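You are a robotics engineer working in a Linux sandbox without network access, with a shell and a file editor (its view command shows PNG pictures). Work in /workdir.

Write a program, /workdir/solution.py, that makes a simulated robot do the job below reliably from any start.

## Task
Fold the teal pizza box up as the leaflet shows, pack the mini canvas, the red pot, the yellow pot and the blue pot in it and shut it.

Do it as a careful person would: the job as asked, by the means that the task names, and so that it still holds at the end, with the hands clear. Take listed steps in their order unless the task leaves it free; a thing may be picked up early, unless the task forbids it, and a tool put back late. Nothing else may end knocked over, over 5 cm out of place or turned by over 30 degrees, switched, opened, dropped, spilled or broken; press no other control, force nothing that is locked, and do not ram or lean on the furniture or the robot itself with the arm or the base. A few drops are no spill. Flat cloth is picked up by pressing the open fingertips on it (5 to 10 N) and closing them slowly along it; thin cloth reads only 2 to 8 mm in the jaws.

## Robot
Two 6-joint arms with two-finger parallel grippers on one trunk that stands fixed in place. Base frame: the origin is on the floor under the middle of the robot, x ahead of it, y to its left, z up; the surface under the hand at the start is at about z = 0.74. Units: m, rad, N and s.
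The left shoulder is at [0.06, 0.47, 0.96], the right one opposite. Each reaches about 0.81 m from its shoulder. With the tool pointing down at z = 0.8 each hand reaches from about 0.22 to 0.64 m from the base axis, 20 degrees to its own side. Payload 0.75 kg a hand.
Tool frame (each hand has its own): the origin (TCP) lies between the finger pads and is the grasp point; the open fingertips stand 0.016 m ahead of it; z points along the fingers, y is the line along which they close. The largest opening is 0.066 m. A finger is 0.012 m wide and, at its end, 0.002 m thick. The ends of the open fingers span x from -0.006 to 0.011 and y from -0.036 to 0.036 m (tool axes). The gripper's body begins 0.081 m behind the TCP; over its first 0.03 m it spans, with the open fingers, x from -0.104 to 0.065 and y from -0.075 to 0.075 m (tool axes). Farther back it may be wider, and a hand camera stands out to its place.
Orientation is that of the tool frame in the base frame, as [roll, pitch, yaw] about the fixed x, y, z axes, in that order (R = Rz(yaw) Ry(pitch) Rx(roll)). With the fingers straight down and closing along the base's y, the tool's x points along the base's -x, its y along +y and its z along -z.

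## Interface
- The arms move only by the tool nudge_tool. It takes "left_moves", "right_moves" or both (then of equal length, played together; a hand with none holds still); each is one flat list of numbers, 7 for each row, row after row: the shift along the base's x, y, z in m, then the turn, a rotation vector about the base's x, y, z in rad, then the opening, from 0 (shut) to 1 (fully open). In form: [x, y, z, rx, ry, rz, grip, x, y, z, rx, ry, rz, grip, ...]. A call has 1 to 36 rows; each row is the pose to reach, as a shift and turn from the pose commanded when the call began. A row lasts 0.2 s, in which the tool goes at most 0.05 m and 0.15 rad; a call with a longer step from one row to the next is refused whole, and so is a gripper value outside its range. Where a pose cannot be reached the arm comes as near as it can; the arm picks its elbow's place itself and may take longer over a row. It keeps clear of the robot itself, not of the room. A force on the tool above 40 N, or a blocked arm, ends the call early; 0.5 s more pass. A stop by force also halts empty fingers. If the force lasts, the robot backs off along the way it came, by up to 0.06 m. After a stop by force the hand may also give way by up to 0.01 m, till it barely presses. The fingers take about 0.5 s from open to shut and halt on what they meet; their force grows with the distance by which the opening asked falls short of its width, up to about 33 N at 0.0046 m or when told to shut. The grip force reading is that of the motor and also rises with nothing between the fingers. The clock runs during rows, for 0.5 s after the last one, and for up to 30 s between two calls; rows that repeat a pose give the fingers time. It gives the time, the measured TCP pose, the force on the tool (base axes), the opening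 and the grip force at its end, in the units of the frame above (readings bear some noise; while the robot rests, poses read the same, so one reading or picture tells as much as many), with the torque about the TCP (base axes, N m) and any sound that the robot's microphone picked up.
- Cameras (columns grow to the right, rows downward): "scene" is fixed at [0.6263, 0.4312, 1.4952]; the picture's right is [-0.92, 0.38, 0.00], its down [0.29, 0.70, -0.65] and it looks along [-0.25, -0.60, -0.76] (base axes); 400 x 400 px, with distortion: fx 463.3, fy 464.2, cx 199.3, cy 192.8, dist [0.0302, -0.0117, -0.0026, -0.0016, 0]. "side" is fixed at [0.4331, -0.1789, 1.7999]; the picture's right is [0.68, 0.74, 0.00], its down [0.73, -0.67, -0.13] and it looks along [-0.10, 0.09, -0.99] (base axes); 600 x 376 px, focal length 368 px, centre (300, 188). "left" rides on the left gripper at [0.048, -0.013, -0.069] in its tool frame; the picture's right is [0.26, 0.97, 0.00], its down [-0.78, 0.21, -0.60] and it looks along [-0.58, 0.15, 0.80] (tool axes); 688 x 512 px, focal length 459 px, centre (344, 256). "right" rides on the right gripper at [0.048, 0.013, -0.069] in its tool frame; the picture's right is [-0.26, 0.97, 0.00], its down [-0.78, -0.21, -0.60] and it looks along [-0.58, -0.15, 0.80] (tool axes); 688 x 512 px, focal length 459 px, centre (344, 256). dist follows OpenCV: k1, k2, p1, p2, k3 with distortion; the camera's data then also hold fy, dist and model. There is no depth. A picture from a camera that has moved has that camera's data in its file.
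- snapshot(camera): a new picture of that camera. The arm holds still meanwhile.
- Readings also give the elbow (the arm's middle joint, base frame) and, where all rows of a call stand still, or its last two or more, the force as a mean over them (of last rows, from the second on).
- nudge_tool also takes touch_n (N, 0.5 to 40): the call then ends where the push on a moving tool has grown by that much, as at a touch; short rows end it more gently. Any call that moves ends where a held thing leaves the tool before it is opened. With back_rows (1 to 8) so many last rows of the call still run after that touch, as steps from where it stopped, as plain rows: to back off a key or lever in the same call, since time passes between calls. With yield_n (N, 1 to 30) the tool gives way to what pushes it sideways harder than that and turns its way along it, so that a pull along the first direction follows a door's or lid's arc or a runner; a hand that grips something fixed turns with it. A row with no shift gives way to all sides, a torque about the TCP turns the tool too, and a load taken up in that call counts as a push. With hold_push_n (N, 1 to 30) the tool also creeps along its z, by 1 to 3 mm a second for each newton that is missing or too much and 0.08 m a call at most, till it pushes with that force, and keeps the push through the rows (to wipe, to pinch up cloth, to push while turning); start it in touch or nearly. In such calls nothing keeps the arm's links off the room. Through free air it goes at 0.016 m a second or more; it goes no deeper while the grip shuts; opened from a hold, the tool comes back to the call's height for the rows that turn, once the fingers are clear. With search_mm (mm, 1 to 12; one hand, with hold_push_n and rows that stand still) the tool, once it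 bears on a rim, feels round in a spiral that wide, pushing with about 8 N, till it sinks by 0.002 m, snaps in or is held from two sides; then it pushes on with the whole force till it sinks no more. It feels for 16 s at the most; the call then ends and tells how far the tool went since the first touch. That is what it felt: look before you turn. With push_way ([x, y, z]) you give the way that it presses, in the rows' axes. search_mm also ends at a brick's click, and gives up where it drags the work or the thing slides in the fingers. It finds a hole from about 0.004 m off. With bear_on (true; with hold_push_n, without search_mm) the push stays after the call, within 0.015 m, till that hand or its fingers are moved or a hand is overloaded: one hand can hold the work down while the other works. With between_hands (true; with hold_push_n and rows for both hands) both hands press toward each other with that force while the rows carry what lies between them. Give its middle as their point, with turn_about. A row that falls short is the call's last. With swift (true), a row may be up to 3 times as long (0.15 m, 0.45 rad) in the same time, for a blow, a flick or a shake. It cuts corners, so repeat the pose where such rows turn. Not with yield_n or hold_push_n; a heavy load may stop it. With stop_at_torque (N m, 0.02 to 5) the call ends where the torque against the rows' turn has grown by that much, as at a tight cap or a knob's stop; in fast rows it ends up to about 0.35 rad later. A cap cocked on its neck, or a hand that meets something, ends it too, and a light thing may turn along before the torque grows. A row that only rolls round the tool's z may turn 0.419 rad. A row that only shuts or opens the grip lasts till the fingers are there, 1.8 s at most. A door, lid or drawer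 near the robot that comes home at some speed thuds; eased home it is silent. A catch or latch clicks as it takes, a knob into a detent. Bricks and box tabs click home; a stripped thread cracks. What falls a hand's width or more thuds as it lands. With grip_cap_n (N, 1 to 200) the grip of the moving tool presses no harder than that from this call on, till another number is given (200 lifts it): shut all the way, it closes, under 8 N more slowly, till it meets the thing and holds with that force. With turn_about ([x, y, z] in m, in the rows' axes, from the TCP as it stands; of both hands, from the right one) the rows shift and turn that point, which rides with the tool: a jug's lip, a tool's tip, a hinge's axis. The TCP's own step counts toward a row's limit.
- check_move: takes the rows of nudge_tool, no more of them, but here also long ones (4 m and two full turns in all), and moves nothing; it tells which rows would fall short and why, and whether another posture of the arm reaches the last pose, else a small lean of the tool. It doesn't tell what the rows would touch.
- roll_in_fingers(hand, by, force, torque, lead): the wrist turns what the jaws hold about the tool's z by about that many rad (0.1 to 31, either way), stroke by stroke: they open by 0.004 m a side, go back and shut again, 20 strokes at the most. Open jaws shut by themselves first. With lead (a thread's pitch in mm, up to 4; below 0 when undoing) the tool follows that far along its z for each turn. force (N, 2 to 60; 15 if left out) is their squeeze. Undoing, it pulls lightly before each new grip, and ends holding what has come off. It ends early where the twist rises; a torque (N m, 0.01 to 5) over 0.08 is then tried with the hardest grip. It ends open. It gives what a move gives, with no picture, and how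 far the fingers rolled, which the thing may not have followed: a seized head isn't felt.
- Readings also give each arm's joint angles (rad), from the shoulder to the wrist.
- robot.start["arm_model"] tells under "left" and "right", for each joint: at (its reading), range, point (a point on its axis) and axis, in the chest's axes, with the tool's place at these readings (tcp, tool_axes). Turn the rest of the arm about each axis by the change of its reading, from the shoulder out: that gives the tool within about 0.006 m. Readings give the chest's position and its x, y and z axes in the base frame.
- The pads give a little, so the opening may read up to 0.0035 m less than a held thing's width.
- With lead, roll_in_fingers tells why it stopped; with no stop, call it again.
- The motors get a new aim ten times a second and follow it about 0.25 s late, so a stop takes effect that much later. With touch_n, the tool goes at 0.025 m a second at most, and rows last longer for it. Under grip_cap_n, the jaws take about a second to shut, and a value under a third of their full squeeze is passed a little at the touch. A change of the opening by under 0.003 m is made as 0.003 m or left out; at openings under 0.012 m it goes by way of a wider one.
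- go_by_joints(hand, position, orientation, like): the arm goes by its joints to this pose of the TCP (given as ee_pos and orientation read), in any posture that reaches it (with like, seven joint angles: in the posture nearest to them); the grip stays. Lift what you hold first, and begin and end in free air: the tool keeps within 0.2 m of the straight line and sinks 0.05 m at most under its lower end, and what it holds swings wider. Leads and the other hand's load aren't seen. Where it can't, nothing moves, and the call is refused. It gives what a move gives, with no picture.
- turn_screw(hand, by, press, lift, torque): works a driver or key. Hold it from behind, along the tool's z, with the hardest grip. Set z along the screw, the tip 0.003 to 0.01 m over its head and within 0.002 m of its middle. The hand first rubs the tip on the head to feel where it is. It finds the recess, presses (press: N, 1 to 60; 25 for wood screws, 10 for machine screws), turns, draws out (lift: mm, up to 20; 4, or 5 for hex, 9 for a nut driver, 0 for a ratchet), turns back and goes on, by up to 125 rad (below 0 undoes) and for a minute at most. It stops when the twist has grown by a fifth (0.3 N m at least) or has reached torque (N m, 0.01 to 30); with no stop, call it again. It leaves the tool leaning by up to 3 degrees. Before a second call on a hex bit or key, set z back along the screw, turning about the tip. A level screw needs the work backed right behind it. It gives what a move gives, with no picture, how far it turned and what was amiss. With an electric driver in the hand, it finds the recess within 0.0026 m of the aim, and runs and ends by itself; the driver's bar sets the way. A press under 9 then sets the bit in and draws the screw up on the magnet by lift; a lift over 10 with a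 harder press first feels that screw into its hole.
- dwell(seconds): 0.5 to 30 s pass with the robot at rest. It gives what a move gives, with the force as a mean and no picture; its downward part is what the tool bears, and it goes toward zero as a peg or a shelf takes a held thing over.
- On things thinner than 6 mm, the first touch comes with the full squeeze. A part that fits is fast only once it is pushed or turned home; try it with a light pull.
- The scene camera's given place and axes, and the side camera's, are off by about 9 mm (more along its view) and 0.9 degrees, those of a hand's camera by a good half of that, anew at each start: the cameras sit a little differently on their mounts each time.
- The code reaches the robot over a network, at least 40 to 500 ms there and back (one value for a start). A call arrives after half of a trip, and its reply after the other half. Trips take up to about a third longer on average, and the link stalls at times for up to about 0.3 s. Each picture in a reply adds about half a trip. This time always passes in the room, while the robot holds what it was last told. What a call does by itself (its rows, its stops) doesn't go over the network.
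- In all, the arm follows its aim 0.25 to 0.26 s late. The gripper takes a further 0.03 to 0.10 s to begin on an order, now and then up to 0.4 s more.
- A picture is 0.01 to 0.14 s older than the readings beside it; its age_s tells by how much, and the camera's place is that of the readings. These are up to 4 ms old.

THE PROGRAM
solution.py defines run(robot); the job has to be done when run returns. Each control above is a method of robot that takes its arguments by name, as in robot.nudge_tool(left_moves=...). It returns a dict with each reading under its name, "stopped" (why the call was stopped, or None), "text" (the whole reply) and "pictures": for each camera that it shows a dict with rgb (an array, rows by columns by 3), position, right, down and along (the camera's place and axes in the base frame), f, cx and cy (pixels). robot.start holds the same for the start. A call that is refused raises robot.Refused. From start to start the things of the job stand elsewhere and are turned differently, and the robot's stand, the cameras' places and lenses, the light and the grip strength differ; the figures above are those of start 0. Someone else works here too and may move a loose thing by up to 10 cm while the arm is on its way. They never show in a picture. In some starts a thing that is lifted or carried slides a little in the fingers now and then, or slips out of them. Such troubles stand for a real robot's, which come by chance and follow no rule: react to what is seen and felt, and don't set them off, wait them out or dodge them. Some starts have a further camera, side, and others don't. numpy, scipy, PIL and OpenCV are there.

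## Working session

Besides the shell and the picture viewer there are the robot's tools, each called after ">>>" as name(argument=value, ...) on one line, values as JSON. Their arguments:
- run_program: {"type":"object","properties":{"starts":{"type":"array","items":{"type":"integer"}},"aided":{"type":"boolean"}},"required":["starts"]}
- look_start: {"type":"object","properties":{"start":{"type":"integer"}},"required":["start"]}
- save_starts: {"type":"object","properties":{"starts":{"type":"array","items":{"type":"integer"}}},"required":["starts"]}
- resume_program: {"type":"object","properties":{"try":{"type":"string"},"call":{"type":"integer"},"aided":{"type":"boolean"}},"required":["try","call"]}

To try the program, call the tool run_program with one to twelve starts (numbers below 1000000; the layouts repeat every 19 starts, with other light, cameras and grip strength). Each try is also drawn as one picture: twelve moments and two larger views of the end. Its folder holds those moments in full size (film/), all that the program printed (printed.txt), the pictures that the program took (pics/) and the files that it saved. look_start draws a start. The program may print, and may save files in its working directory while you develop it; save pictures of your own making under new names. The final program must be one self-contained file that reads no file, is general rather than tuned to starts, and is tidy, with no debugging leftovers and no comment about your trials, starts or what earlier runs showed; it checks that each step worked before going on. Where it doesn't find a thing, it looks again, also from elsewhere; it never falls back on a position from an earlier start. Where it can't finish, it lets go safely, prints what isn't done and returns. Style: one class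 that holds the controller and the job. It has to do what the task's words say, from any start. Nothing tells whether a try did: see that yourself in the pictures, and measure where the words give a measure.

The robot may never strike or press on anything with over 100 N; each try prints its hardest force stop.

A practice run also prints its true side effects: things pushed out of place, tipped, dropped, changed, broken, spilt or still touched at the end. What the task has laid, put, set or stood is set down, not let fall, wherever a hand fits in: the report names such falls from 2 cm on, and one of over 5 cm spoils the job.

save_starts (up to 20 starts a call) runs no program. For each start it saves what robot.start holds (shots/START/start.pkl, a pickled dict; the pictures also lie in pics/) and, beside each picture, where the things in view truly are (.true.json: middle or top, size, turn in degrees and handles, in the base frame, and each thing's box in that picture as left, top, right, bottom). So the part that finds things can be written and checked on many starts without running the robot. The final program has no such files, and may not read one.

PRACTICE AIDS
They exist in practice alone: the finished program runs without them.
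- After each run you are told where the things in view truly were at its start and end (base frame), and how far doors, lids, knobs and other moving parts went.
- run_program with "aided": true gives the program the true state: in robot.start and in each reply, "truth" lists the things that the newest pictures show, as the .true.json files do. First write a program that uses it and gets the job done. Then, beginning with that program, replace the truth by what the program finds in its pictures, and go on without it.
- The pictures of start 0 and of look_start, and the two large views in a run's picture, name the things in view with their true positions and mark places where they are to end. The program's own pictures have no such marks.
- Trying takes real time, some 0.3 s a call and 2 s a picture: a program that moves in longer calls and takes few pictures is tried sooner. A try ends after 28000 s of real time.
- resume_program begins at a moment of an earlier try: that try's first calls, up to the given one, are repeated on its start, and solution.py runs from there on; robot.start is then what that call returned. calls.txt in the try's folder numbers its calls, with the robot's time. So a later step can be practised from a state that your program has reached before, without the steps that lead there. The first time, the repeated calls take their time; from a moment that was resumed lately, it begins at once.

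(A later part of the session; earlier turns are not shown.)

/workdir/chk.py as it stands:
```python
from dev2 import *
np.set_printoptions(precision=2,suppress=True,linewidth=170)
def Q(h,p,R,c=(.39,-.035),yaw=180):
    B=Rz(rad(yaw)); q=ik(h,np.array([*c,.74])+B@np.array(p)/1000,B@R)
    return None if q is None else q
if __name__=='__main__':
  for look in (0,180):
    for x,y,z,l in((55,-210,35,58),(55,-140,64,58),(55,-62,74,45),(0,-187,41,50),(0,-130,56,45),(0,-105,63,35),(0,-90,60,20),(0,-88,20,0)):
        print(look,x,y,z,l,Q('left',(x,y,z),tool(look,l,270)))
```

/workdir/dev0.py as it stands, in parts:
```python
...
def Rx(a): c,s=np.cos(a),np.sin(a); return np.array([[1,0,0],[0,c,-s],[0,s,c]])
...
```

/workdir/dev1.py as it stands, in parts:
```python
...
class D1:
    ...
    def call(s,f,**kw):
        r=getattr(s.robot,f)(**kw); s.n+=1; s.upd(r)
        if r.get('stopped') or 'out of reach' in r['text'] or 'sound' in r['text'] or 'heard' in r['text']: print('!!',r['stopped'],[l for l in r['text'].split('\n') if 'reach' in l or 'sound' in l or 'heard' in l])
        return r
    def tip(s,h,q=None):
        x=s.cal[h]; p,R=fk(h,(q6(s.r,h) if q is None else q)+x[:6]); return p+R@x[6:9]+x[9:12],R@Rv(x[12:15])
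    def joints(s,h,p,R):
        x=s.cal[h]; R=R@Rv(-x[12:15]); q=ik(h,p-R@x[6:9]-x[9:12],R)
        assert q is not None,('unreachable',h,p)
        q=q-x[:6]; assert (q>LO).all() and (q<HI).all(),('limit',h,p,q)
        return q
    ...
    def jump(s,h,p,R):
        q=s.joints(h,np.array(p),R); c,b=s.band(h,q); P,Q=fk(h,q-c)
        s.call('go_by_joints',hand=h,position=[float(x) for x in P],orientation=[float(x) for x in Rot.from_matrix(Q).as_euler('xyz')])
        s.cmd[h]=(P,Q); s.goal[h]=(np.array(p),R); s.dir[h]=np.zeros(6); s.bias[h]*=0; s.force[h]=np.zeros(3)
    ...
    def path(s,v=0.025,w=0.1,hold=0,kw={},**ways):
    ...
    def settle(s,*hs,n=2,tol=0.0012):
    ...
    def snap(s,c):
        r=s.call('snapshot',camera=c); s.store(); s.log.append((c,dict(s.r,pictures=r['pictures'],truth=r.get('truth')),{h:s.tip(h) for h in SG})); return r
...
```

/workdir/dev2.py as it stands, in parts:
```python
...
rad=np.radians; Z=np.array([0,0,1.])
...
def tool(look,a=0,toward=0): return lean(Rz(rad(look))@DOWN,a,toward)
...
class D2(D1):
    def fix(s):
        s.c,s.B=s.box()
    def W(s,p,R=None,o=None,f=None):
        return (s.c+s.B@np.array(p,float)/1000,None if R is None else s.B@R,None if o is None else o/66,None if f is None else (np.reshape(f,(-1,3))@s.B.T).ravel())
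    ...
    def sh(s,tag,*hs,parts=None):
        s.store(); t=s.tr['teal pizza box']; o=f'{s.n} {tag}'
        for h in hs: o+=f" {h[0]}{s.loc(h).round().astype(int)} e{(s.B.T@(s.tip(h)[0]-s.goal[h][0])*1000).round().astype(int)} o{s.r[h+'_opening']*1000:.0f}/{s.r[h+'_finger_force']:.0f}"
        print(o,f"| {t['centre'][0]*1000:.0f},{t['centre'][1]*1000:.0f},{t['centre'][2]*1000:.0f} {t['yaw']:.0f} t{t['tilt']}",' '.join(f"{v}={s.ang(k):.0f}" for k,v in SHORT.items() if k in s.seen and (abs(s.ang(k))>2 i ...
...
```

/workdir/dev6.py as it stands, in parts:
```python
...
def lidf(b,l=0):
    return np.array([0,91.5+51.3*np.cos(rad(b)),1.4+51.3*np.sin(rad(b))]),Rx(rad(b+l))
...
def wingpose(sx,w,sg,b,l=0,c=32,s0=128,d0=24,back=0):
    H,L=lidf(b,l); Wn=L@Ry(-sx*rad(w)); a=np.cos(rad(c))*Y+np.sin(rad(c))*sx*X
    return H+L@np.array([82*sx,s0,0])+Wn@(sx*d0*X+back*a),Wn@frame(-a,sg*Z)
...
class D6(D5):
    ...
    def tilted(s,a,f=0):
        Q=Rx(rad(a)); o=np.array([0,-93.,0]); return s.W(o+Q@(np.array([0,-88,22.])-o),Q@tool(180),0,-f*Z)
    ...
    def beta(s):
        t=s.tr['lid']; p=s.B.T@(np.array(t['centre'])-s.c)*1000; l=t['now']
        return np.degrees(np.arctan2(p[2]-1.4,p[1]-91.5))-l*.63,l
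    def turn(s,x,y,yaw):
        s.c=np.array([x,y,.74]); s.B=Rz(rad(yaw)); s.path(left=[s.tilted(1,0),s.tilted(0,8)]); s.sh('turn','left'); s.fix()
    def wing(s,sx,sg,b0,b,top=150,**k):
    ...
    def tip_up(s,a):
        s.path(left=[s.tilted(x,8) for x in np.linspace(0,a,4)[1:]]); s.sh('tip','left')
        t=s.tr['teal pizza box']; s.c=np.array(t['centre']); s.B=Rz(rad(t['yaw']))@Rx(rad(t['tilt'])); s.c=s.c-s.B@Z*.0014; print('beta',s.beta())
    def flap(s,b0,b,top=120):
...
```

>>> resume_program(try="054_start17", call=232, aided=true)

```text
start 17: the program crashed; ended at 458 s after 4 calls; force stops 0; side effects: kit box front is still touched; kit box inner is still touched; picture: runs/055_start17/film.png
truly, at the start (base frame, m): teal pizza box middle [0.408, -0.032, 0.741], turned 177.0 degrees; mini canvas middle [0.551, 0.341, 0.749], turned -136.0 degrees; teal pizza box inside top [0.408, -0.034, 0.743], turned 177.0 degrees; red pot middle [0.433, 0.311, 0.75], turned -96.0 degrees; yellow pot middle [0.379, 0.222, 0.75], turned -60.0 degrees; blue pot middle [0.285, 0.218, 0.75], turned -122.0 degrees; teal pizza box right side middle [0.296, -0.026, 0.741], turned to 0.0 degrees (shut 90.0, open 0.0); teal pizza box right back ear middle [0.289, -0.142, 0.741], turned to 0.0 degrees (shut 90.0, open 0.0); teal pizza box right front ear middle [0.303, 0.091, 0.741], turned to -0.0 degrees (shut 90.0, open 0.0); teal pizza box back wall middle [0.401, -0.15, 0.741], turned to -0.0 degrees (shut 90.0, open 0.0); teal pizza box front wall middle [0.415, 0.085, 0.741], turned to -0.0 degrees (shut 90.0, open 0.0); teal pizza box wall top middle [0.416, 0.113, 0.741], turned to -0.0 degrees (shut 90.0, open 0.0); teal pizza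 box inner wall middle [0.418, 0.142, 0.741], turned to 0.0 degrees (shut 90.0, open 0.0); teal pizza box right lid wing middle [0.292, -0.259, 0.741], turned to 0.0 degrees (shut 90.0, open 0.0); teal pizza box left side middle [0.52, -0.039, 0.741], turned to 0.0 degrees (shut 90.0, open 0.0); teal pizza box lid middle [0.394, -0.261, 0.741], turned to 0.0 degrees (shut 90.0, open 0.0)
truly, at the end (base frame, m): teal pizza box middle [0.38, -0.008, 0.768], turned 165.0 degrees; mini canvas middle [0.551, 0.341, 0.749], turned -136.0 degrees; teal pizza box inside top [0.379, -0.009, 0.77], turned 165.0 degrees; red pot middle [0.433, 0.311, 0.75], turned -96.0 degrees; yellow pot middle [0.389, 0.209, 0.75], turned -35.0 degrees; blue pot middle [0.285, 0.218, 0.75], turned -122.0 degrees; teal pizza box inner wall middle [0.403, 0.078, 0.769], turned to 98.4 degrees (shut 90.0, open 0.0); teal pizza box front wall middle [0.404, 0.084, 0.766], turned to 89.6 degrees (shut 90.0, open 0.0); teal pizza box wall top middle [0.406, 0.088, 0.792], turned to 82.0 degrees (shut 90.0, open 0.0); teal pizza box left front ear middle [0.459, 0.066, 0.767], turned to 89.6 degrees (shut 90.0, open 0.0); teal pizza box left side middle [0.465, -0.024, 0.793], turned to 89.6 degrees (shut 90.0, open 0.0); teal pizza box right side middle [0.298, 0.022, 0.793], turned to 88.9 degrees (shut 90.0, open 0.0); teal pizza box lid flap middle [0.315, -0.249, 0.98], turned to 1.4 degrees (shut 90.0, open 0.0); teal pizza box left back ear middle [0.415, -0.098, 0.819], turned to 88.0 degrees (shut 90.0, open 0.0); teal pizza box right back ear middle [0.303, -0.068, 0.819], turned to 88.7 degrees (shut 90.0, open 0.0); teal pizza box left lid wing middle [0.431, -0.209, 0.902], turned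 to 0.8 degrees (shut 90.0, open 0.0)
truly, parts that move: teal pizza box right side turns from 90 (shut) to 0 (open) degrees: 0 at the start, 0 to 88.9 on the way, 88.9 at the end; teal pizza box right back ear turns from 90 (shut) to 0 (open) degrees: 0 at the start, -12 to 150.3 on the way, 88.7 at the end; teal pizza box right front ear turns from 90 (shut) to 0 (open) degrees: -0 at the start, -0 to 90 on the way, 89.6 at the end; teal pizza box back wall turns from 90 (shut) to 0 (open) degrees: -0 at the start, -2.3 to -0 on the way, -2.3 at the end; teal pizza box front wall turns from 90 (shut) to 0 (open) degrees: -0 at the start, -0 to 90.5 on the way, 89.6 at the end; teal pizza box wall top turns from 90 (shut) to 0 (open) degrees: -0 at the start, -0 to 82.1 on the way, 82 at the end; teal pizza box inner wall turns from 90 (shut) to 0 (open) degrees: 0 at the start, 0 to 98.4 on the way, 98.4 at the end; teal pizza box right lid wing turns from 90 (shut) to 0 (open) degrees: 0 at the start, 0 to 0.7 on the way, 0.6 at the end
234 turn l[  0 -87  20] e[ 2 -1 -2] o9/18 | 380,-18,741 166 t0 Rs=89 Ls=90 Rfe=90 Lfe=90 Rbe=89 Lbe=88 fw=90 top=82 iw=98
235 tip l[  1 -89  20] e[ 2 -3 -3] o9/19 | 380,-8,768 165 t17 Rs=89 Ls=90 Rfe=90 Lfe=90 Rbe=89 Lbe=88 fw=90 top=82 iw=98
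beta (np.float64(-7.395354351218398), -0.7)
Traceback (most recent call last):
  File "solution.py", line 7, in run
    s.wing(1,-1,b,b); s.snap('side')
    ~~~~~~^^^^^^^^^^
  File "/workdir/dev6.py", line 35, in wing
    s.jump('right',*P(0,66,70,b0)[:2]); s.path(right=P(0,66,0,b0)); s.settle('right',n=1); s.sh('at','right',parts=nm)
    ~~~~~~^^^^^^^^^^^^^^^^^^^^^^^^^^^^
  File "/workdir/dev1.py", line 37, in jump
    s.call('go_by_joints',hand=h,position=[float(x) for x in P],orientation=[float(x) for x in Rot.from_matrix(Q).as_euler('xyz')])
    ~~~~~~^^^^^^^^^^^^^^^^^^^^^^^^^^^^^^^^^^^^^^^^^^^^^^^^^^^^^^^^^^^^^^^^^^^^^^^^^^^^^^^^^^^^^^^^^^^^^^^^^^^^^^^^^^^^^^^^^^^^^^^^^
  File "/workdir/dev1.py", line 22, in call
    r=getattr(s.robot,f)(**kw); s.n+=1; s.upd(r)
Refused: it found no way there; nothing moved
```

```bash
cd /workdir; python3 - <<'E'
t=open('dev6.py').read()
a=t.index("        t=s.tr['lid']; p="); b=t.index("    def turn")
t=t[:a]+'''        for k in('lid','lid flap','left lid wing','right lid wing'):
            if k in s.seen:
                p=s.B.T@(np.array(s.tr[k]['centre' if k=='lid' else 'pivot'])-s.c)*1000; return np.degrees(np.arctan2(p[2]-1.4,p[1]-91.5)),k
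        return 33.3,None
'''+t[b:]
open('dev6.py','w').write(t)
E
```

```text
(no output)
```

>>> resume_program(try="054_start17", call=232, aided=true)

```text
start 17: the program crashed; ended at 519 s after 32 calls; force stops 0; side effects: kit box front is still touched; kit box inner is still touched; picture: runs/056_start17/film.png
truly, at the start (base frame, m): teal pizza box middle [0.408, -0.032, 0.741], turned 177.0 degrees; mini canvas middle [0.551, 0.341, 0.749], turned -136.0 degrees; teal pizza box inside top [0.408, -0.034, 0.743], turned 177.0 degrees; red pot middle [0.433, 0.311, 0.75], turned -96.0 degrees; yellow pot middle [0.379, 0.222, 0.75], turned -60.0 degrees; blue pot middle [0.285, 0.218, 0.75], turned -122.0 degrees; teal pizza box right side middle [0.296, -0.026, 0.741], turned to 0.0 degrees (shut 90.0, open 0.0); teal pizza box right back ear middle [0.289, -0.142, 0.741], turned to 0.0 degrees (shut 90.0, open 0.0); teal pizza box right front ear middle [0.303, 0.091, 0.741], turned to -0.0 degrees (shut 90.0, open 0.0); teal pizza box back wall middle [0.401, -0.15, 0.741], turned to -0.0 degrees (shut 90.0, open 0.0); teal pizza box front wall middle [0.415, 0.085, 0.741], turned to -0.0 degrees (shut 90.0, open 0.0); teal pizza box wall top middle [0.416, 0.113, 0.741], turned to -0.0 degrees (shut 90.0, open 0.0); teal pizza box inner wall middle [0.418, 0.142, 0.741], turned to 0.0 degrees (shut 90.0, open 0.0); teal pizza box right lid wing middle [0.292, -0.259, 0.741], turned to 0.0 degrees (shut 90.0, open 0.0); teal pizza box left side middle [0.52, -0.039, 0.741], turned to 0.0 degrees (shut 90.0, open 0.0); teal pizza box lid middle [0.394, -0.261, 0.741], turned to 0.0 degrees (shut 90.0, open 0.0)
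truly, at the end (base frame, m): teal pizza box middle [0.382, 0.004, 0.767], turned 161.0 degrees; mini canvas middle [0.551, 0.341, 0.749], turned -136.0 degrees; teal pizza box inside top [0.381, 0.003, 0.769], turned 161.0 degrees; yellow pot middle [0.389, 0.209, 0.75], turned -35.0 degrees; blue pot middle [0.285, 0.218, 0.75], turned -122.0 degrees; teal pizza box wall top middle [0.414, 0.098, 0.792], turned to 69.1 degrees (shut 90.0, open 0.0); teal pizza box inner wall middle [0.411, 0.089, 0.77], turned to 110.9 degrees (shut 90.0, open 0.0); teal pizza box front wall middle [0.412, 0.094, 0.766], turned to 90.0 degrees (shut 90.0, open 0.0); teal pizza box right front ear middle [0.357, 0.11, 0.767], turned to 89.6 degrees (shut 90.0, open 0.0); teal pizza box left lid wing middle [0.42, -0.199, 0.9], turned to 0.8 degrees (shut 90.0, open 0.0); teal pizza box left side middle [0.466, -0.017, 0.792], turned to 89.4 degrees (shut 90.0, open 0.0); teal pizza box right side middle [0.302, 0.039, 0.792], turned to 88.8 degrees (shut 90.0, open 0.0); teal pizza box lid middle [0.324, -0.164, 0.898], turned to -0.7 degrees (shut 90.0, open 0.0); teal pizza box lid flap middle [0.3, -0.235, 0.974], turned to -17.8 degrees (shut 90.0, open 0.0); teal pizza box left back ear middle [0.412, -0.089, 0.817], turned to 88.2 degrees (shut 90.0, open 0.0); teal pizza box right back ear middle [0.301, -0.051, 0.817], turned to 88.3 degrees (shut 90.0, open 0.0)
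truly, parts that move: teal pizza box right side turns from 90 (shut) to 0 (open) degrees: 0 at the start, 0 to 88.9 on the way, 88.8 at the end; teal pizza box right back ear turns from 90 (shut) to 0 (open) degrees: 0 at the start, 0 to 88.8 on the way, 88.3 at the end; teal pizza box right front ear turns from 90 (shut) to 0 (open) degrees: -0 at the start, -0 to 89.6 on the way, 89.6 at the end; teal pizza box back wall turns from 90 (shut) to 0 (open) degrees: -0 at the start, -0 to 33.3 on the way, 33.3 at the end; teal pizza box front wall turns from 90 (shut) to 0 (open) degrees: -0 at the start, -0 to 90.1 on the way, 90 at the end; teal pizza box wall top turns from 90 (shut) to 0 (open) degrees: -0 at the start, -0 to 82.1 on the way, 69.1 at the end; teal pizza box inner wall turns from 90 (shut) to 0 (open) degrees: 0 at the start, 0 to 110.9 on the way, 110.9 at the end; teal pizza box right lid wing turns from 90 (shut) to 0 (open) degrees: 0 at the start, 0 to 2.5 on the way, 1.4 at the end
 t8 lid=-0 Rw=2 flap=-42
!! None ['right hand out of reach, approached as far as the arm can: row 2 (row 2: joint 4 at its end (1 is at the shoulder); short by 0.005 m and 0.122 rad)']
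245 w120 b48 r[ 96 217 147] e[-38   2 -60] o0/24 | 409,5,754 175 t8 lid=-0 Rw=2 flap=-43
!! None ['right hand out of reach, approached as far as the arm can: row 2 (row 2: joint 4 at its end (1 is at the shoulder); short by 0.005 m and 0.122 rad)']
246 w150 b47 r[ 98 218 145] e[-29  -2 -55] o0/23 | 410,5,752 175 t7 lid=0 Rw=2 flap=-43
247 dwell r[ 97 218 146] e[-30  -2 -54] o0/24 | 411,5,753 175 t7 lid=0 Rw=2 flap=-43
250 rest b55 r[ 37 215 236] e[-35 -10 -37] o30/0 | 384,4,766 162 t16 lid=2 Rw=1 Lw=1 flap=-20
254 at r[-113  151  225] e[1 0 0] o66/0 | 383,4,768 162 t17 lid=-1 Lw=1 flap=-18
255 clamp r[-114  151  226] e[0 0 0] o0/24 | 383,4,768 162 t17 lid=-1 Lw=1 flap=-18
257 w30 b37 r[-108  138  230] e[ 2 -1  1] o0/24 | 383,4,768 162 t17 lid=-1 Lw=1 flap=-18
258 w60 b37 r[-102  129  230] e[ 1 -1 -1] o0/24 | 383,4,767 161 t17 lid=-1 Lw=1 flap=-18
259 w90 b37 r[-91 126 232] e[ 1 -1 -1] o0/23 | 382,4,767 161 t17 lid=-1 Lw=1 flap=-18
260 w120 b37 r[-79 130 231] e[ 1 -1  0] o0/23 | 382,4,767 161 t16 lid=-1 Lw=1 flap=-18
261 w150 b37 r[-72 140 229] e[-1  0  0] o0/23 | 382,4,767 161 t16 lid=-1 Lw=1 flap=-18
262 dwell r[-72 140 230] e[0 1 0] o0/24 | 382,4,767 161 t16 lid=-1 Lw=1 flap=-18
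Traceback (most recent call last):
  File "solution.py", line 9, in run
    s.wing(-1,1,b,b); s.snap('side')
    ~~~~~~^^^^^^^^^^
  File "/workdir/dev6.py", line 42, in wing
    s.path(right=[P(x,0) for x in np.linspace(top,.6*top,6)[1:]],w=.14); s.path(right=P(.6*top,0,0,b0)); s.path(right=[P(.6*top,30,0,b0),P(.6*top,30,0,b0),P(.6*top,30,70,b0)]); s.sh(f'rest b{s.beta()[0]:.0f}','right',parts=nm)
                                                                                                         ~~~~~~^^^^^^^^^^^^^^^^^^^^^^^^^^^^^^^^^^^^^^^^^^^^^^^^^^^^^^^^^^^^^^^^
  File "/workdir/dev1.py", line 72, in path
    q=s.joints(h,p0+(p-p0)*i/n,Rv(r*i/n)@R0); d=np.clip(s.dir[h]+(q-q0)/0.001,-1,1)
  File "/workdir/dev1.py", line 29, in joints
    assert q is not None,('unreachable',h,p)
           ^^^^^^^^^^^^^
AssertionError: ('unreachable', 'right', array([ 0.4317, -0.1293,  1.0406]))
```

```bash
cd /workdir; head -22 runs/056*/printed.txt | cut -c1-260
```

```text
234 turn l[  0 -87  20] e[ 2 -1 -2] o9/18 | 380,-18,741 166 t0 Rs=89 Ls=90 Lfe=90 Rbe=89 Lbe=88 fw=90 top=82 iw=98 bw=32
235 tip l[  0 -90  20] e[ 1 -2 -2] o9/19 | 379,-9,768 165 t17 Rs=89 Ls=90 Lfe=90 Rbe=89 Lbe=88 fw=90 top=82 iw=98
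beta (np.float64(32.104234691233565), 'lid flap')
!! stopped (right hand): the arm was blocked; the commanded pose is now the measured one []
!! stopped in row 2 (left hand): the held thing left the tool; the commanded pose is now the measured one []
!! None ['right hand out of reach, approached as far as the arm can: row 8 (row 8: joint 6 at its end (1 is at the shoulder); short by 0.005 m and 0.035 rad)']
239 at r[111 211 200] e[ 26 -13  14] o66/0 | 379,3,769 160 t17 lid=1 Rw=1 flap=-16
240 clamp r[113 211 200] e[ 28 -13  14] o0/24 | 379,3,769 160 t17 lid=0 Rw=1 flap=-16
!! None ['right hand out of reach, approached as far as the arm can: row 11 (row 11: joint 4 at its end (1 is at the shoulder); short by 0.014 m and 0.157 rad)']
242 w30 b45 r[ 88 222 148] e[-69   1 -53] o0/23 | 406,4,756 173 t9 lid=-0 Rw=2 flap=-38
!! None ['right hand out of reach, approached as far as the arm can: row 2 (row 2: joint 4 at its end (1 is at the shoulder); short by 0.005 m and 0.105 rad)']
243 w60 b47 r[ 88 219 149] e[-62   3 -59] o0/23 | 408,4,755 173 t9 lid=-0 Rw=2 flap=-41
!! None ['right hand out of reach, approached as far as the arm can: row 2 (row 2: joint 4 at its end (1 is at the shoulder); short by 0.005 m and 0.122 rad)']
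244 w90 b47 r[ 93 219 148] e[-50   5 -62] o0/23 | 409,5,755 174 t8 lid=-0 Rw=2 flap=-42
!! None ['right hand out of reach, approached as far as the arm can: row 2 (row 2: joint 4 at its end (1 is at the shoulder); short by 0.005 m and 0.122 rad)']
245 w120 b48 r[ 96 217 147] e[-38   2 -60] o0/24 | 409,5,754 175 t8 lid=-0 Rw=2 flap=-43
!! None ['right hand out of reach, approached as far as the arm can: row 2 (row 2: joint 4 at its end (1 is at the shoulder); short by 0.005 m and 0.122 rad)']
246 w150 b47 r[ 98 218 145] e[-29  -2 -55] o0/23 | 410,5,752 175 t7 lid=0 Rw=2 flap=-43
247 dwell r[ 97 218 146] e[-30  -2 -54] o0/24 | 411,5,753 175 t7 lid=0 Rw=2 flap=-43
250 rest b55 r[ 37 215 236] e[-35 -10 -37] o30/0 | 384,4,766 162 t16 lid=2 Rw=1 Lw=1 flap=-20
254 at r[-113  151  225] e[1 0 0] o66/0 | 383,4,768 162 t17 lid=-1 Lw=1 flap=-18
255 clamp r[-114  151  226] e[0 0 0] o0/24 | 383,4,768 162 t17 lid=-1 Lw=1 flap=-18
```

View /workdir/runs/056_start17/film.png

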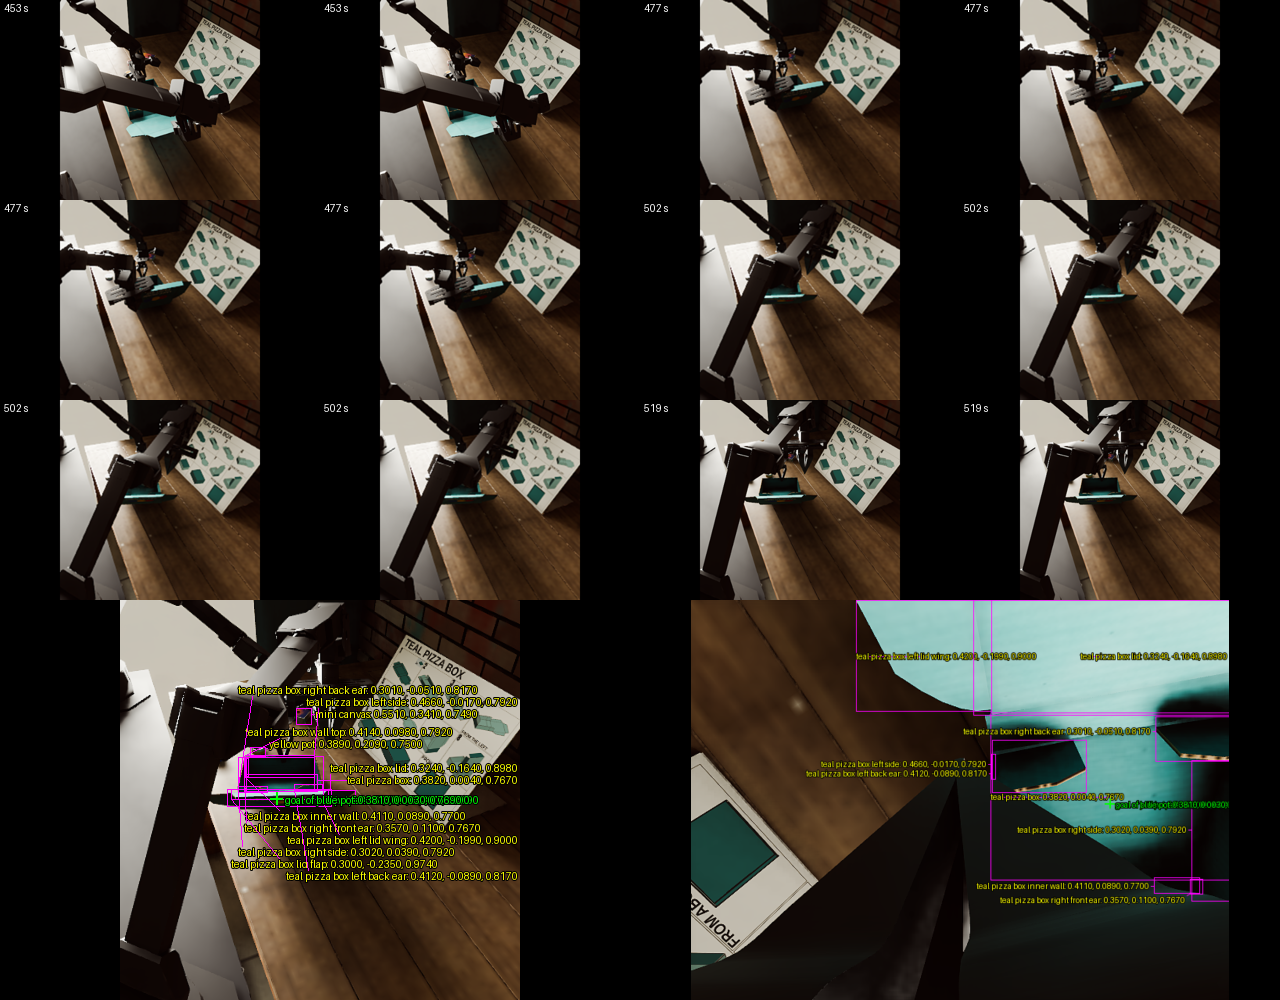

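```bash
cd /workdir; python3 - <<'E'
t=open('dev1.py').read()
t=t.replace("orientation=[float(x) for x in Rot.from_matrix(Q).as_euler('xyz')])","orientation=[float(x) for x in Rot.from_matrix(Q).as_euler('xyz')],like=[float(x) for x in np.insert(q,2,0)])")
open('dev1.py','w').write(t)
t=open('dev6.py').read()
t+='''    def glide(s,h,p,R,o=None):
        q0=s.joints(h,*s.goal[h]); q1=s.joints(h,p,R); n=int(abs(q1-q0).max()/.12)+1
        s.path(**{h:[(*s.tip(h,q0+(q1-q0)*i/n),o) for i in range(1,n+1)]},v=.045,w=.14)
'''
t=t.replace("s.jump('right',*P(0,66,70,b0)[:2]); s.path(right=P(0,66,0,b0)); s.settle('right',n=1); s.sh('at','right',parts=nm)\n        s.path(right=P(0,0,0,b0),hold=4,kw=dict(grip_cap_n=200)); s.sh('clamp','right',parts=nm); s.path(right=P(0,0))\n        for w in np.linspace(0,top,6)","s.glide('right',*P(0,66,110,b0)[:2],1); s.path(right=P(0,66,0,b0)); s.settle('right',n=1); s.sh('at','right',parts=nm)\n        s.path(right=P(0,0,0,b0),hold=4,kw=dict(grip_cap_n=200)); s.sh('clamp','right',parts=nm); s.path(right=P(0,0))\n        for w in np.linspace(0,top,6)")
t=t.replace("s.jump('right',*P(0,66,70,b0)[:2])","s.glide('right',*P(0,66,70,b0)[:2],1)")
t=t.replace("s.path(right=[P(.6*top,30,0,b0),P(.6*top,30,0,b0),P(.6*top,30,70,b0)]); s.sh(f'rest b{s.beta()[0]:.0f}','right',parts=nm)\n    def tip_up","s.path(right=[P(.6*top,30,0,b0),P(.6*top,30,0,b0),P(.6*top,30,120,b0)]); s.sh(f'rest b{s.beta()[0]:.0f}','right',parts=nm)\n    def tip_up")
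open('dev6.py','w').write(t)
from dev6 import *
from chk import Q
def T(a,p,R):
    Qx=Rx(rad(a)); o=np.array([0,-93.,0]); return o+Qx@(p-o),Qx@R
c,yaw=(.38,-.02),165
for sx,sg in((1,-1),(-1,1)):
    print(Q('right',*T(17,*wingpose(sx,0,sg,33,back=110)),c,yaw),Q('right',*T(17,*wingpose(sx,90,sg,33,back=120)),c,yaw),T(17,*wingpose(sx,0,sg,33,back=110))[0])
print(Q('right',(0,380,330),tool(180,40,90),c,yaw))
E
cat > solution.py <<'E'
import sys; sys.path.insert(0,'/workdir')
from dev6 import *
def run(robot):
    s=D6(robot,(54,232)); s.fix()
    s.path(right=s.W((0,340,310),tool(180,40,90)))
    s.turn(.38,-.02,165); s.tip_up(20); b=33
    s.wing(1,-1,b,b); s.snap('side')
    s.wing(-1,1,b,b); s.snap('side')
E
```

```text
[ 1.79 -0.56  2.51 -0.95  1.09 -0.46] [ 0.95 -0.15  1.73  0.05  1.44 -0.36] [164.29 258.24 264.09]
[0.05 0.49 1.29 0.77 1.76 0.1 ] [ 0.56  0.14  1.37  0.1   1.52 -0.75] [-164.29  258.24  264.09]
[-0.21 -0.55  2.2   0.7   1.48 -0.01]
```

>>> resume_program(try="054_start17", call=232, aided=true)

```text
start 17: the program ran to its end; ended at 524 s after 33 calls; force stops 0; side effects: kit box front is still touched; kit box inner is still touched; picture: runs/057_start17/film.png
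truly, at the start (base frame, m): teal pizza box middle [0.408, -0.032, 0.741], turned 177.0 degrees; mini canvas middle [0.551, 0.341, 0.749], turned -136.0 degrees; teal pizza box inside top [0.408, -0.034, 0.743], turned 177.0 degrees; red pot middle [0.433, 0.311, 0.75], turned -96.0 degrees; yellow pot middle [0.379, 0.222, 0.75], turned -60.0 degrees; blue pot middle [0.285, 0.218, 0.75], turned -122.0 degrees; teal pizza box right side middle [0.296, -0.026, 0.741], turned to 0.0 degrees (shut 90.0, open 0.0); teal pizza box right back ear middle [0.289, -0.142, 0.741], turned to 0.0 degrees (shut 90.0, open 0.0); teal pizza box right front ear middle [0.303, 0.091, 0.741], turned to -0.0 degrees (shut 90.0, open 0.0); teal pizza box back wall middle [0.401, -0.15, 0.741], turned to -0.0 degrees (shut 90.0, open 0.0); teal pizza box front wall middle [0.415, 0.085, 0.741], turned to -0.0 degrees (shut 90.0, open 0.0); teal pizza box wall top middle [0.416, 0.113, 0.741], turned to -0.0 degrees (shut 90.0, open 0.0); teal pizza box inner wall middle [0.418, 0.142, 0.741], turned to 0.0 degrees (shut 90.0, open 0.0); teal pizza box right lid wing middle [0.292, -0.259, 0.741], turned to 0.0 degrees (shut 90.0, open 0.0); teal pizza box left side middle [0.52, -0.039, 0.741], turned to 0.0 degrees (shut 90.0, open 0.0); teal pizza box lid middle [0.394, -0.261, 0.741], turned to 0.0 degrees (shut 90.0, open 0.0)
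truly, at the end (base frame, m): teal pizza box middle [0.38, -0.004, 0.769], turned 165.0 degrees; mini canvas middle [0.551, 0.341, 0.749], turned -136.0 degrees; teal pizza box inside top [0.379, -0.005, 0.771], turned 165.0 degrees; red pot middle [0.433, 0.311, 0.75], turned -96.0 degrees; yellow pot middle [0.389, 0.209, 0.75], turned -35.0 degrees; blue pot middle [0.285, 0.218, 0.75], turned -122.0 degrees; teal pizza box inner wall middle [0.403, 0.082, 0.769], turned to 98.5 degrees (shut 90.0, open 0.0); teal pizza box front wall middle [0.405, 0.088, 0.766], turned to 89.6 degrees (shut 90.0, open 0.0); teal pizza box wall top middle [0.406, 0.092, 0.792], turned to 82.0 degrees (shut 90.0, open 0.0); teal pizza box left front ear middle [0.459, 0.069, 0.767], turned to 89.6 degrees (shut 90.0, open 0.0); teal pizza box right front ear middle [0.348, 0.1, 0.767], turned to 89.6 degrees (shut 90.0, open 0.0); teal pizza box left side middle [0.465, -0.02, 0.793], turned to 89.5 degrees (shut 90.0, open 0.0); teal pizza box right side middle [0.298, 0.026, 0.793], turned to 88.8 degrees (shut 90.0, open 0.0); teal pizza box lid flap middle [0.312, -0.25, 0.974], turned to -19.2 degrees (shut 90.0, open 0.0); teal pizza box left lid wing middle [0.416, -0.186, 0.915], turned to 86.9 degrees (shut 90.0, open 0.0); teal pizza box left back ear middle [0.415, -0.094, 0.82], turned to 88.0 degrees (shut 90.0, open 0.0)
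truly, parts that move: teal pizza box right side turns from 90 (shut) to 0 (open) degrees: 0 at the start, 0 to 88.9 on the way, 88.8 at the end; teal pizza box right back ear turns from 90 (shut) to 0 (open) degrees: 0 at the start, 0 to 88.8 on the way, 88.7 at the end; teal pizza box right front ear turns from 90 (shut) to 0 (open) degrees: -0 at the start, -0 to 89.6 on the way, 89.6 at the end; teal pizza box back wall turns from 90 (shut) to 0 (open) degrees: -0 at the start, -0 to 32.7 on the way, 30.1 at the end; teal pizza box front wall turns from 90 (shut) to 0 (open) degrees: -0 at the start, -0 to 90 on the way, 89.6 at the end; teal pizza box wall top turns from 90 (shut) to 0 (open) degrees: -0 at the start, -0 to 82.1 on the way, 82 at the end; teal pizza box inner wall turns from 90 (shut) to 0 (open) degrees: 0 at the start, 0 to 98.5 on the way, 98.5 at the end; teal pizza box right lid wing turns from 90 (shut) to 0 (open) degrees: 0 at the start, -0.5 to 145.7 on the way, 85.9 at the end
234 turn l[  0 -87  20] e[ 2 -1 -2] o9/18 | 380,-18,741 166 t0 Rs=89 Ls=90 Lfe=90 Rbe=89 Lbe=88 fw=90 top=82 iw=98 bw=33
235 tip l[ -1 -89  20] e[ 1 -3 -2] o9/19 | 379,-8,769 165 t17 Rs=89 Ls=90 Lfe=90 Rbe=89 Lbe=88 fw=90 top=82 iw=98 bw=32
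beta (np.float64(32.10423469123356), 'lid flap')
238 at r[106 203 193] e[ 1 -1  0] o66/0 | 379,-7,769 165 t17 lid=-1 Rw=1 flap=1
239 clamp r[107 201 194] e[ 1 -3  2] o2/30 | 379,-7,769 165 t17 lid=-1 Rw=-0 flap=1
241 w30 b33 r[104 193 201] e[ 1 -1  1] o2/30 | 379,-7,769 165 t18 lid=0 Rw=27 flap=1
242 w60 b33 r[ 95 186 207] e[ 2 -1  1] o2/30 | 379,-7,769 165 t18 lid=0 Rw=57 flap=1
243 w90 b33 r[ 82 184 209] e[ 0 -1  1] o2/30 | 379,-7,769 165 t18 lid=1 Rw=87 flap=1
244 w120 b32 r[ 70 187 207] e[ 0 -1  1] o2/30 | 379,-7,770 165 t18 lid=2 Rw=118 Lw=1 flap=1
245 w150 b32 r[ 59 197 200] e[ 3  0 -1] o2/30 | 378,-5,770 164 t18 lid=-2 Rw=145 Lw=1 flap=-35
246 dwell r[ 59 197 200] e[ 3  0 -1] o2/30 | 378,-5,770 164 t18 lid=-2 Rw=146 Lw=1 flap=-35
249 rest b31 r[ 77 207 326] e[ 0  1 -2] o30/0 | 379,-5,769 164 t18 Rw=86 flap=-18
253 at r[-110  205  193] e[0 0 0] o66/0 | 379,-4,769 164 t17 lid=-2 Lw=1 flap=-18
254 clamp r[-110  205  191] e[ 1 -1 -2] o2/30 | 379,-4,769 164 t17 lid=-1 Lw=0 flap=-18
256 w30 b34 r[-108  196  200] e[-1  0 -1] o2/30 | 379,-4,769 164 t18 lid=-1 Lw=28 flap=-18
257 w60 b34 r[-98 188 207] e[-1 -1  1] o2/30 | 380,-4,769 164 t18 lid=0 Lw=58 flap=-18
258 w90 b33 r[-85 186 209] e[ 0 -1  1] o2/30 | 380,-4,769 164 t18 lid=0 Rw=86 Lw=89 flap=-18
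259 w120 b33 r[-70 188 207] e[ 0 -1  1] o2/30 | 380,-5,769 165 t18 lid=0 Rw=86 Lw=119 flap=-18
260 w150 b32 r[-62 198 199] e[-1  1 -2] o2/30 | 380,-5,769 165 t18 lid=-0 Rw=86 Lw=147 flap=-37
261 dwell r[-61 199 200] e[-1  1 -2] o2/30 | 381,-5,770 165 t18 lid=-0 Rw=86 Lw=147 flap=-37
264 rest b33 r[-82 206 326] e[ 1  0 -2] o30/0 | 380,-4,769 165 t17 lid=-0 Lw=87 flap=-19
```

```bash
cd /workdir
cat > solution.py <<'E'
import sys; sys.path.insert(0,'/workdir')
from dev6 import *
def run(robot):
    s=D6(robot,(57,265)); s.c=np.array([.38,-.018,.74]); s.B=Rz(rad(165))
    s.path(right=s.W((0,260,350),tool(180,30,90)))
    s.path(left=[s.tilted(10,8),s.tilted(0,8)]); s.sh('down','left'); s.fix(); print(s.beta())
    s.flap(30,30); s.snap('side'); s.snap('scene')
E
```

```text
(no output)
```

>>> resume_program(try="057_start17", call=265, aided=true)

```text
start 17: the program ran to its end; ended at 558 s after 17 calls; force stops 0; side effects: kit box front is still touched; kit box inner is still touched; picture: runs/058_start17/film.png
truly, at the start (base frame, m): teal pizza box middle [0.408, -0.032, 0.741], turned 177.0 degrees; mini canvas middle [0.551, 0.341, 0.749], turned -136.0 degrees; teal pizza box inside top [0.408, -0.034, 0.743], turned 177.0 degrees; red pot middle [0.433, 0.311, 0.75], turned -96.0 degrees; yellow pot middle [0.379, 0.222, 0.75], turned -60.0 degrees; blue pot middle [0.285, 0.218, 0.75], turned -122.0 degrees; teal pizza box right side middle [0.296, -0.026, 0.741], turned to 0.0 degrees (shut 90.0, open 0.0); teal pizza box right back ear middle [0.289, -0.142, 0.741], turned to 0.0 degrees (shut 90.0, open 0.0); teal pizza box right front ear middle [0.303, 0.091, 0.741], turned to -0.0 degrees (shut 90.0, open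 0.0); teal pizza box back wall middle [0.401, -0.15, 0.741], turned to -0.0 degrees (shut 90.0, open 0.0); teal pizza box front wall middle [0.415, 0.085, 0.741], turned to -0.0 degrees (shut 90.0, open 0.0); teal pizza box wall top middle [0.416, 0.113, 0.741], turned to -0.0 degrees (shut 90.0, open 0.0); teal pizza box inner wall middle [0.418, 0.142, 0.741], turned to 0.0 degrees (shut 90.0, open 0.0); teal pizza box right lid wing middle [0.292, -0.259, 0.741], turned to 0.0 degrees (shut 90.0, open 0.0); teal pizza box left side middle [0.52, -0.039, 0.741], turned to 0.0 degrees (shut 90.0, open 0.0); teal pizza box lid middle [0.394, -0.261, 0.741], turned to 0.0 degrees (shut 90.0, open 0.0)
truly, at the end (base frame, m): teal pizza box middle [0.382, -0.014, 0.741], turned 165.0 degrees; teal pizza box inside top [0.382, -0.015, 0.743], turned 165.0 degrees; red pot middle [0.433, 0.311, 0.75], turned -96.0 degrees; yellow pot middle [0.389, 0.209, 0.75], turned -35.0 degrees; blue pot middle [0.285, 0.218, 0.75], turned -122.0 degrees; teal pizza box inner wall middle [0.404, 0.068, 0.768], turned to 98.5 degrees (shut 90.0, open 0.0); teal pizza box front wall middle [0.406, 0.075, 0.767], turned to 90.3 degrees (shut 90.0, open 0.0); teal pizza box wall top middle [0.405, 0.071, 0.793], turned to 82.0 degrees (shut 90.0, open 0.0); teal pizza box lid flap middle [0.308, -0.286, 0.875], turned to 68.9 degrees (shut 90.0, open 0.0); teal pizza box left side middle [0.466, -0.036, 0.767], turned to 89.5 degrees (shut 90.0, open 0.0); teal pizza box right side middle [0.298, 0.009, 0.767], turned to 88.9 degrees (shut 90.0, open 0.0); teal pizza box lid middle [0.327, -0.217, 0.811], turned to -0.3 degrees (shut 90.0, open 0.0); teal pizza box left lid wing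 middle [0.409, -0.232, 0.83], turned to 86.9 degrees (shut 90.0, open 0.0); teal pizza box right lid wing middle [0.248, -0.188, 0.83], turned to 85.9 degrees (shut 90.0, open 0.0); teal pizza box left back ear middle [0.415, -0.115, 0.767], turned to 87.9 degrees (shut 90.0, open 0.0); teal pizza box right back ear middle [0.303, -0.084, 0.768], turned to 88.6 degrees (shut 90.0, open 0.0)
truly, parts that move: teal pizza box right side turns from 90 (shut) to 0 (open) degrees: 0 at the start, 0 to 88.9 on the way, 88.9 at the end; teal pizza box right back ear turns from 90 (shut) to 0 (open) degrees: 0 at the start, 0 to 88.8 on the way, 88.6 at the end; teal pizza box right front ear turns from 90 (shut) to 0 (open) degrees: -0 at the start, -0 to -0 on the way, -0 at the end; teal pizza box back wall turns from 90 (shut) to 0 (open) degrees: -0 at the start, -0 to 32.7 on the way, 30.7 at the end; teal pizza box front wall turns from 90 (shut) to 0 (open) degrees: -0 at the start, -0 to 90.3 on the way, 90.3 at the end; teal pizza box wall top turns from 90 (shut) to 0 (open) degrees: -0 at the start, -0 to 82.1 on the way, 82 at the end; teal pizza box inner wall turns from 90 (shut) to 0 (open) degrees: 0 at the start, 0 to 98.5 on the way, 98.5 at the end; teal pizza box right lid wing turns from 90 (shut) to 0 (open) degrees: 0 at the start, -0.5 to 145.7 on the way, 85.9 at the end
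267 down l[  1 -87  20] e[ 0 -5 -2] o9/18 | 383,-12,741 165 t0 Rs=89 Ls=90 Lfe=90 Rbe=89 Lbe=88 fw=90 top=82 iw=98 bw=31 flap=-19
(np.float64(29.878353298781327), 'lid flap')
270 at r[  0 295 120] e[ 0 -1  0] o66/0 | 383,-12,741 165 t0 lid=-1 Rw=86 Lw=87 flap=-19
271 clamp r[ -2 297 118] e[-2  1 -1] o2/30 | 383,-12,741 165 t0 lid=-1 Rw=86 Lw=87 flap=-1
273 f30 b30 r[ -1 291 125] e[0 0 1] o2/30 | 382,-13,741 165 t0 lid=-0 Rw=86 Lw=87 flap=28
274 f60 b30 r[ -1 285 126] e[0 1 1] o2/30 | 382,-13,741 165 t0 lid=0 Rw=86 Lw=87 flap=58
275 f90 b30 r[ -1 279 125] e[0 0 1] o2/30 | 382,-13,741 165 t0 lid=1 Rw=86 Lw=87 flap=88
276 f120 b30 r[ -1 274 121] e[0 0 1] o2/30 | 382,-13,741 165 t0 lid=1 Rw=86 Lw=87 flap=118
277 dwell r[ -1 274 121] e[0 0 2] o2/30 | 382,-13,741 165 t0 lid=1 Rw=86 Lw=87 flap=118
280 rest b30 r[  0 267 193] e[ 1  1 -1] o30/0 | 382,-14,741 165 t0 lid=-0 Rw=86 Lw=87 flap=69
```

```bash
cd /workdir; cat >> dev6.py <<'E'
    def shut(s):
        nm='bw lid Rw Lw flap top'; L=tool(180,45,270)
        s.path(left=[s.W((0,-88,22),tool(180),30)]*2+[s.W((0,-88,80),tool(180),30),s.W((0,-84,75),L,0)]); s.fix()
        s.path(left=[s.W((0,-84,60),L,0),s.W((0,-84,54),L,0,-8*Z)],v=.008); s.sh('roof','left',parts=nm)
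        def A(th,r,l,gap=0,f=0):
            H,Lf=lidf(min(th,90),max(th-90,0)); return s.F(H+Lf@np.array([0,r,-2-gap]),tool(180,l,90),hd(270),66,None,f*Lf[:,2])
        s.glide('right',*A(20,240,58)[:2],1); s.path(right=A(20,162,58)); s.sh('behind','right',parts=nm)
        for th,r,l in((45,158,58),(70,150,50),(90,130,38),(110,100,30),(130,85,25),(145,80,25),(158,80,25)):
            s.path(right=A(th,r,l,f=1),v=.012); s.sh(f'{th}','right',parts=nm)
        s.path(left=[s.W((0,-100,62),L,0),s.W((0,-105,92),L,0)]); s.sh('ready','left',parts=nm)
        s.path(left=s.W((0,-68,98),L,0,(0,2,0)),v=.008); s.sh('tuck','left',parts=nm)
        s.path(left=s.W((0,-76,62),L,0,(0,2,0)),right=A(170,80,25,f=2),v=.006); s.sh('in','left','right',parts=nm)
        s.path(left=[s.W((0,-110,66),L,0),s.W((0,-140,100),L,0)]); s.sh('out','left',parts=nm)
        s.path(right=A(180,80,25,f=12),v=.005,hold=2); s.sh('down','right',parts=nm)
        s.call('dwell',seconds=7)
        s.path(right=[A(180,80,25,2),A(180,80,25,60)],v=.01); s.sh('free','right',parts=nm)
        s.call('dwell',seconds=5); s.sh('later','right',parts=nm)
E
cat > solution.py <<'E'
import sys; sys.path.insert(0,'/workdir')
from dev6 import *
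def run(robot):
    s=D6(robot,(58,282)); s.fix()
    s.shut(); s.snap('scene')
E
```

```text
(no output)
```

>>> resume_program(try="058_start17", call=282, aided=true)

```text
start 17: the program ran to its end; ended at 604 s after 20 calls; force stops 1, the hardest at 40 N; side effects: none; picture: runs/059_start17/film.png
truly, at the start (base frame, m): teal pizza box middle [0.408, -0.032, 0.741], turned 177.0 degrees; mini canvas middle [0.551, 0.341, 0.749], turned -136.0 degrees; teal pizza box inside top [0.408, -0.034, 0.743], turned 177.0 degrees; red pot middle [0.433, 0.311, 0.75], turned -96.0 degrees; yellow pot middle [0.379, 0.222, 0.75], turned -60.0 degrees; blue pot middle [0.285, 0.218, 0.75], turned -122.0 degrees; teal pizza box right side middle [0.296, -0.026, 0.741], turned to 0.0 degrees (shut 90.0, open 0.0); teal pizza box right back ear middle [0.289, -0.142, 0.741], turned to 0.0 degrees (shut 90.0, open 0.0); teal pizza box right front ear middle [0.303, 0.091, 0.741], turned to -0.0 degrees (shut 90.0, open 0.0); teal pizza box back wall middle [0.401, -0.15, 0.741], turned to -0.0 degrees (shut 90.0, open 0.0); teal pizza box front wall middle [0.415, 0.085, 0.741], turned to -0.0 degrees (shut 90.0, open 0.0); teal pizza box wall top middle [0.416, 0.113, 0.741], turned to -0.0 degrees (shut 90.0, open 0.0); teal pizza box inner wall middle [0.418, 0.142, 0.741], turned to 0.0 degrees (shut 90.0, open 0.0); teal pizza box right lid wing middle [0.292, -0.259, 0.741], turned to 0.0 degrees (shut 90.0, open 0.0); teal pizza box left side middle [0.52, -0.039, 0.741], turned to 0.0 degrees (shut 90.0, open 0.0); teal pizza box lid middle [0.394, -0.261, 0.741], turned to 0.0 degrees (shut 90.0, open 0.0)
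truly, at the end (base frame, m): teal pizza box middle [0.387, 0.001, 0.741], turned 166.0 degrees; mini canvas middle [0.551, 0.341, 0.749], turned -136.0 degrees; teal pizza box inside top [0.387, 0.0, 0.743], turned 166.0 degrees; red pot middle [0.433, 0.311, 0.75], turned -96.0 degrees; yellow pot middle [0.389, 0.209, 0.75], turned -35.0 degrees; blue pot middle [0.285, 0.218, 0.75], turned -122.0 degrees; teal pizza box lid middle [0.38, -0.027, 0.844], turned to 60.8 degrees (shut 90.0, open 0.0); teal pizza box wall top middle [0.409, 0.087, 0.793], turned to 83.5 degrees (shut 90.0, open 0.0); teal pizza box lid flap middle [0.402, 0.059, 0.889], turned to 56.1 degrees (shut 90.0, open 0.0); teal pizza box back wall middle [0.364, -0.091, 0.767], turned to 82.3 degrees (shut 90.0, open 0.0); teal pizza box front wall middle [0.41, 0.09, 0.767], turned to 89.5 degrees (shut 90.0, open 0.0); teal pizza box inner wall middle [0.408, 0.084, 0.768], turned to 95.7 degrees (shut 90.0, open 0.0); teal pizza box left lid wing middle [0.464, -0.033, 0.83], turned to 87.3 degrees (shut 90.0, open 0.0); teal pizza box right lid wing middle [0.303, 0.008, 0.83], turned to 86.8 degrees (shut 90.0, open 0.0); teal pizza box left side middle [0.471, -0.02, 0.767], turned to 89.4 degrees (shut 90.0, open 0.0); teal pizza box right side middle [0.303, 0.023, 0.767], turned to 89.0 degrees (shut 90.0, open 0.0)
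truly, parts that move: teal pizza box right side turns from 90 (shut) to 0 (open) degrees: 0 at the start, 0 to 89 on the way, 89 at the end; teal pizza box right back ear turns from 90 (shut) to 0 (open) degrees: 0 at the start, 0 to 100.4 on the way, 89 at the end; teal pizza box right front ear turns from 90 (shut) to 0 (open) degrees: -0 at the start, -0 to 90 on the way, 89.6 at the end; teal pizza box back wall turns from 90 (shut) to 0 (open) degrees: -0 at the start, -0 to 90.8 on the way, 82.3 at the end; teal pizza box front wall turns from 90 (shut) to 0 (open) degrees: -0 at the start, -0 to 90.3 on the way, 89.5 at the end; teal pizza box wall top turns from 90 (shut) to 0 (open) degrees: -0 at the start, -0 to 83.5 on the way, 83.5 at the end; teal pizza box inner wall turns from 90 (shut) to 0 (open) degrees: 0 at the start, 0 to 98.5 on the way, 95.7 at the end; teal pizza box right lid wing turns from 90 (shut) to 0 (open) degrees: 0 at the start, 0 to 87.7 on the way, 86.8 at the end
284 roof l[  1 -86  56] e[ 1 -2  2] o0/0 | 382,-14,741 165 t0 top=82 lid=-0 Lw=87 flap=69
286 behind r[  0 310  47] e[ 1 -1  2] o66/0 | 382,-13,741 165 t0 top=83 lid=-3 Lw=87 flap=55
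287 45 r[  1 258 122] e[ 1 -1  2] o66/0 | 383,-13,741 165 t0 top=83 lid=1 Rw=86 Lw=87 flap=55
288 70 r[  2 185 165] e[1 0 0] o66/0 | 383,-13,742 165 t0 top=83 lid=4 Rw=86 Lw=87 flap=55
289 90 r[  2 120 164] e[ 1 -1  2] o66/0 | 383,-13,741 165 t0 top=83 lid=7 Rw=86 Lw=87 flap=56
290 110 r[  1  89 131] e[0 0 1] o66/0 | 383,-13,742 165 t0 top=83 bw=90 lid=19 Rw=86 Lw=87 flap=56
291 130 r[  1  69 107] e[ 0 -1  2] o66/0 | 383,-13,741 165 t0 top=84 bw=90 lid=39 Rw=86 Lw=87
292 145 r[ 1 57 89] e[ 1 -1  3] o66/0 | 383,-13,741 165 t0 top=84 bw=90 lid=53 flap=56
293 158 r[ 1 49 76] e[1 0 5] o66/0 | 383,-13,741 165 t0 top=84 bw=90 lid=63 flap=56
294 ready l[   4 -102   89] e[ 4  0 -3] o0/0 | 383,-11,741 165 t0 top=84 bw=90 lid=63 flap=56
295 tuck l[  1 -65  90] e[ 0 -8 -8] o0/0 | 387,-4,741 166 t0 top=84 bw=90 lid=57 flap=103
296 in l[  2 -60  64] e[1 4 2] o0/0 r[ 1 49 75] e[-2 -6 21] o66/0 | 387,-3,741 166 t0 top=84 bw=91 lid=67 flap=120
297 out l[   1 -128   99] e[ 1 -1 -1] o0/0 | 388,-2,741 166 t0 top=84 bw=91 lid=83 Rw=88 Lw=88 flap=57
!! stopped in row 5 (right hand): the force on the tool passed its limit at 40 N (the readings are from after the stop); the commanded pose is now the measured one []
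298 down r[ 1 48 72] e[-2 -7 31] o66/0 | 388,-1,741 166 t0 top=84 bw=91 lid=85 Rw=88 Lw=88 flap=48
300 free r[ 3 59 96] e[ 1  2 -5] o66/0 | 387,1,741 166 t0 top=84 bw=82 lid=61 Rw=87 Lw=87 flap=56
301 later r[ 2 58 98] e[ 0  1 -3] o66/0 | 387,1,741 166 t0 top=84 bw=82 lid=61 Rw=87 Lw=87 flap=56
```

```bash
cd /workdir; python3 - <<'E'
t=open('dev6.py').read()
t=t.replace("tool(180,l,90),hd(270),66,None,f*Lf[:,2])","tool(180,l,90),hd(270),np.interp(th,[95,130],[66,0]),None,f*Lf[:,2])")
t=t.replace("s.glide('right',*A(20,240,58)[:2],1); s.path(right=A(20,162,58))","s.glide('right',*A(40,260,45)[:2],1); s.path(right=[A(20,230,58),A(20,162,58)])")
open('dev6.py','w').write(t)
E
```

```text
(no output)
```

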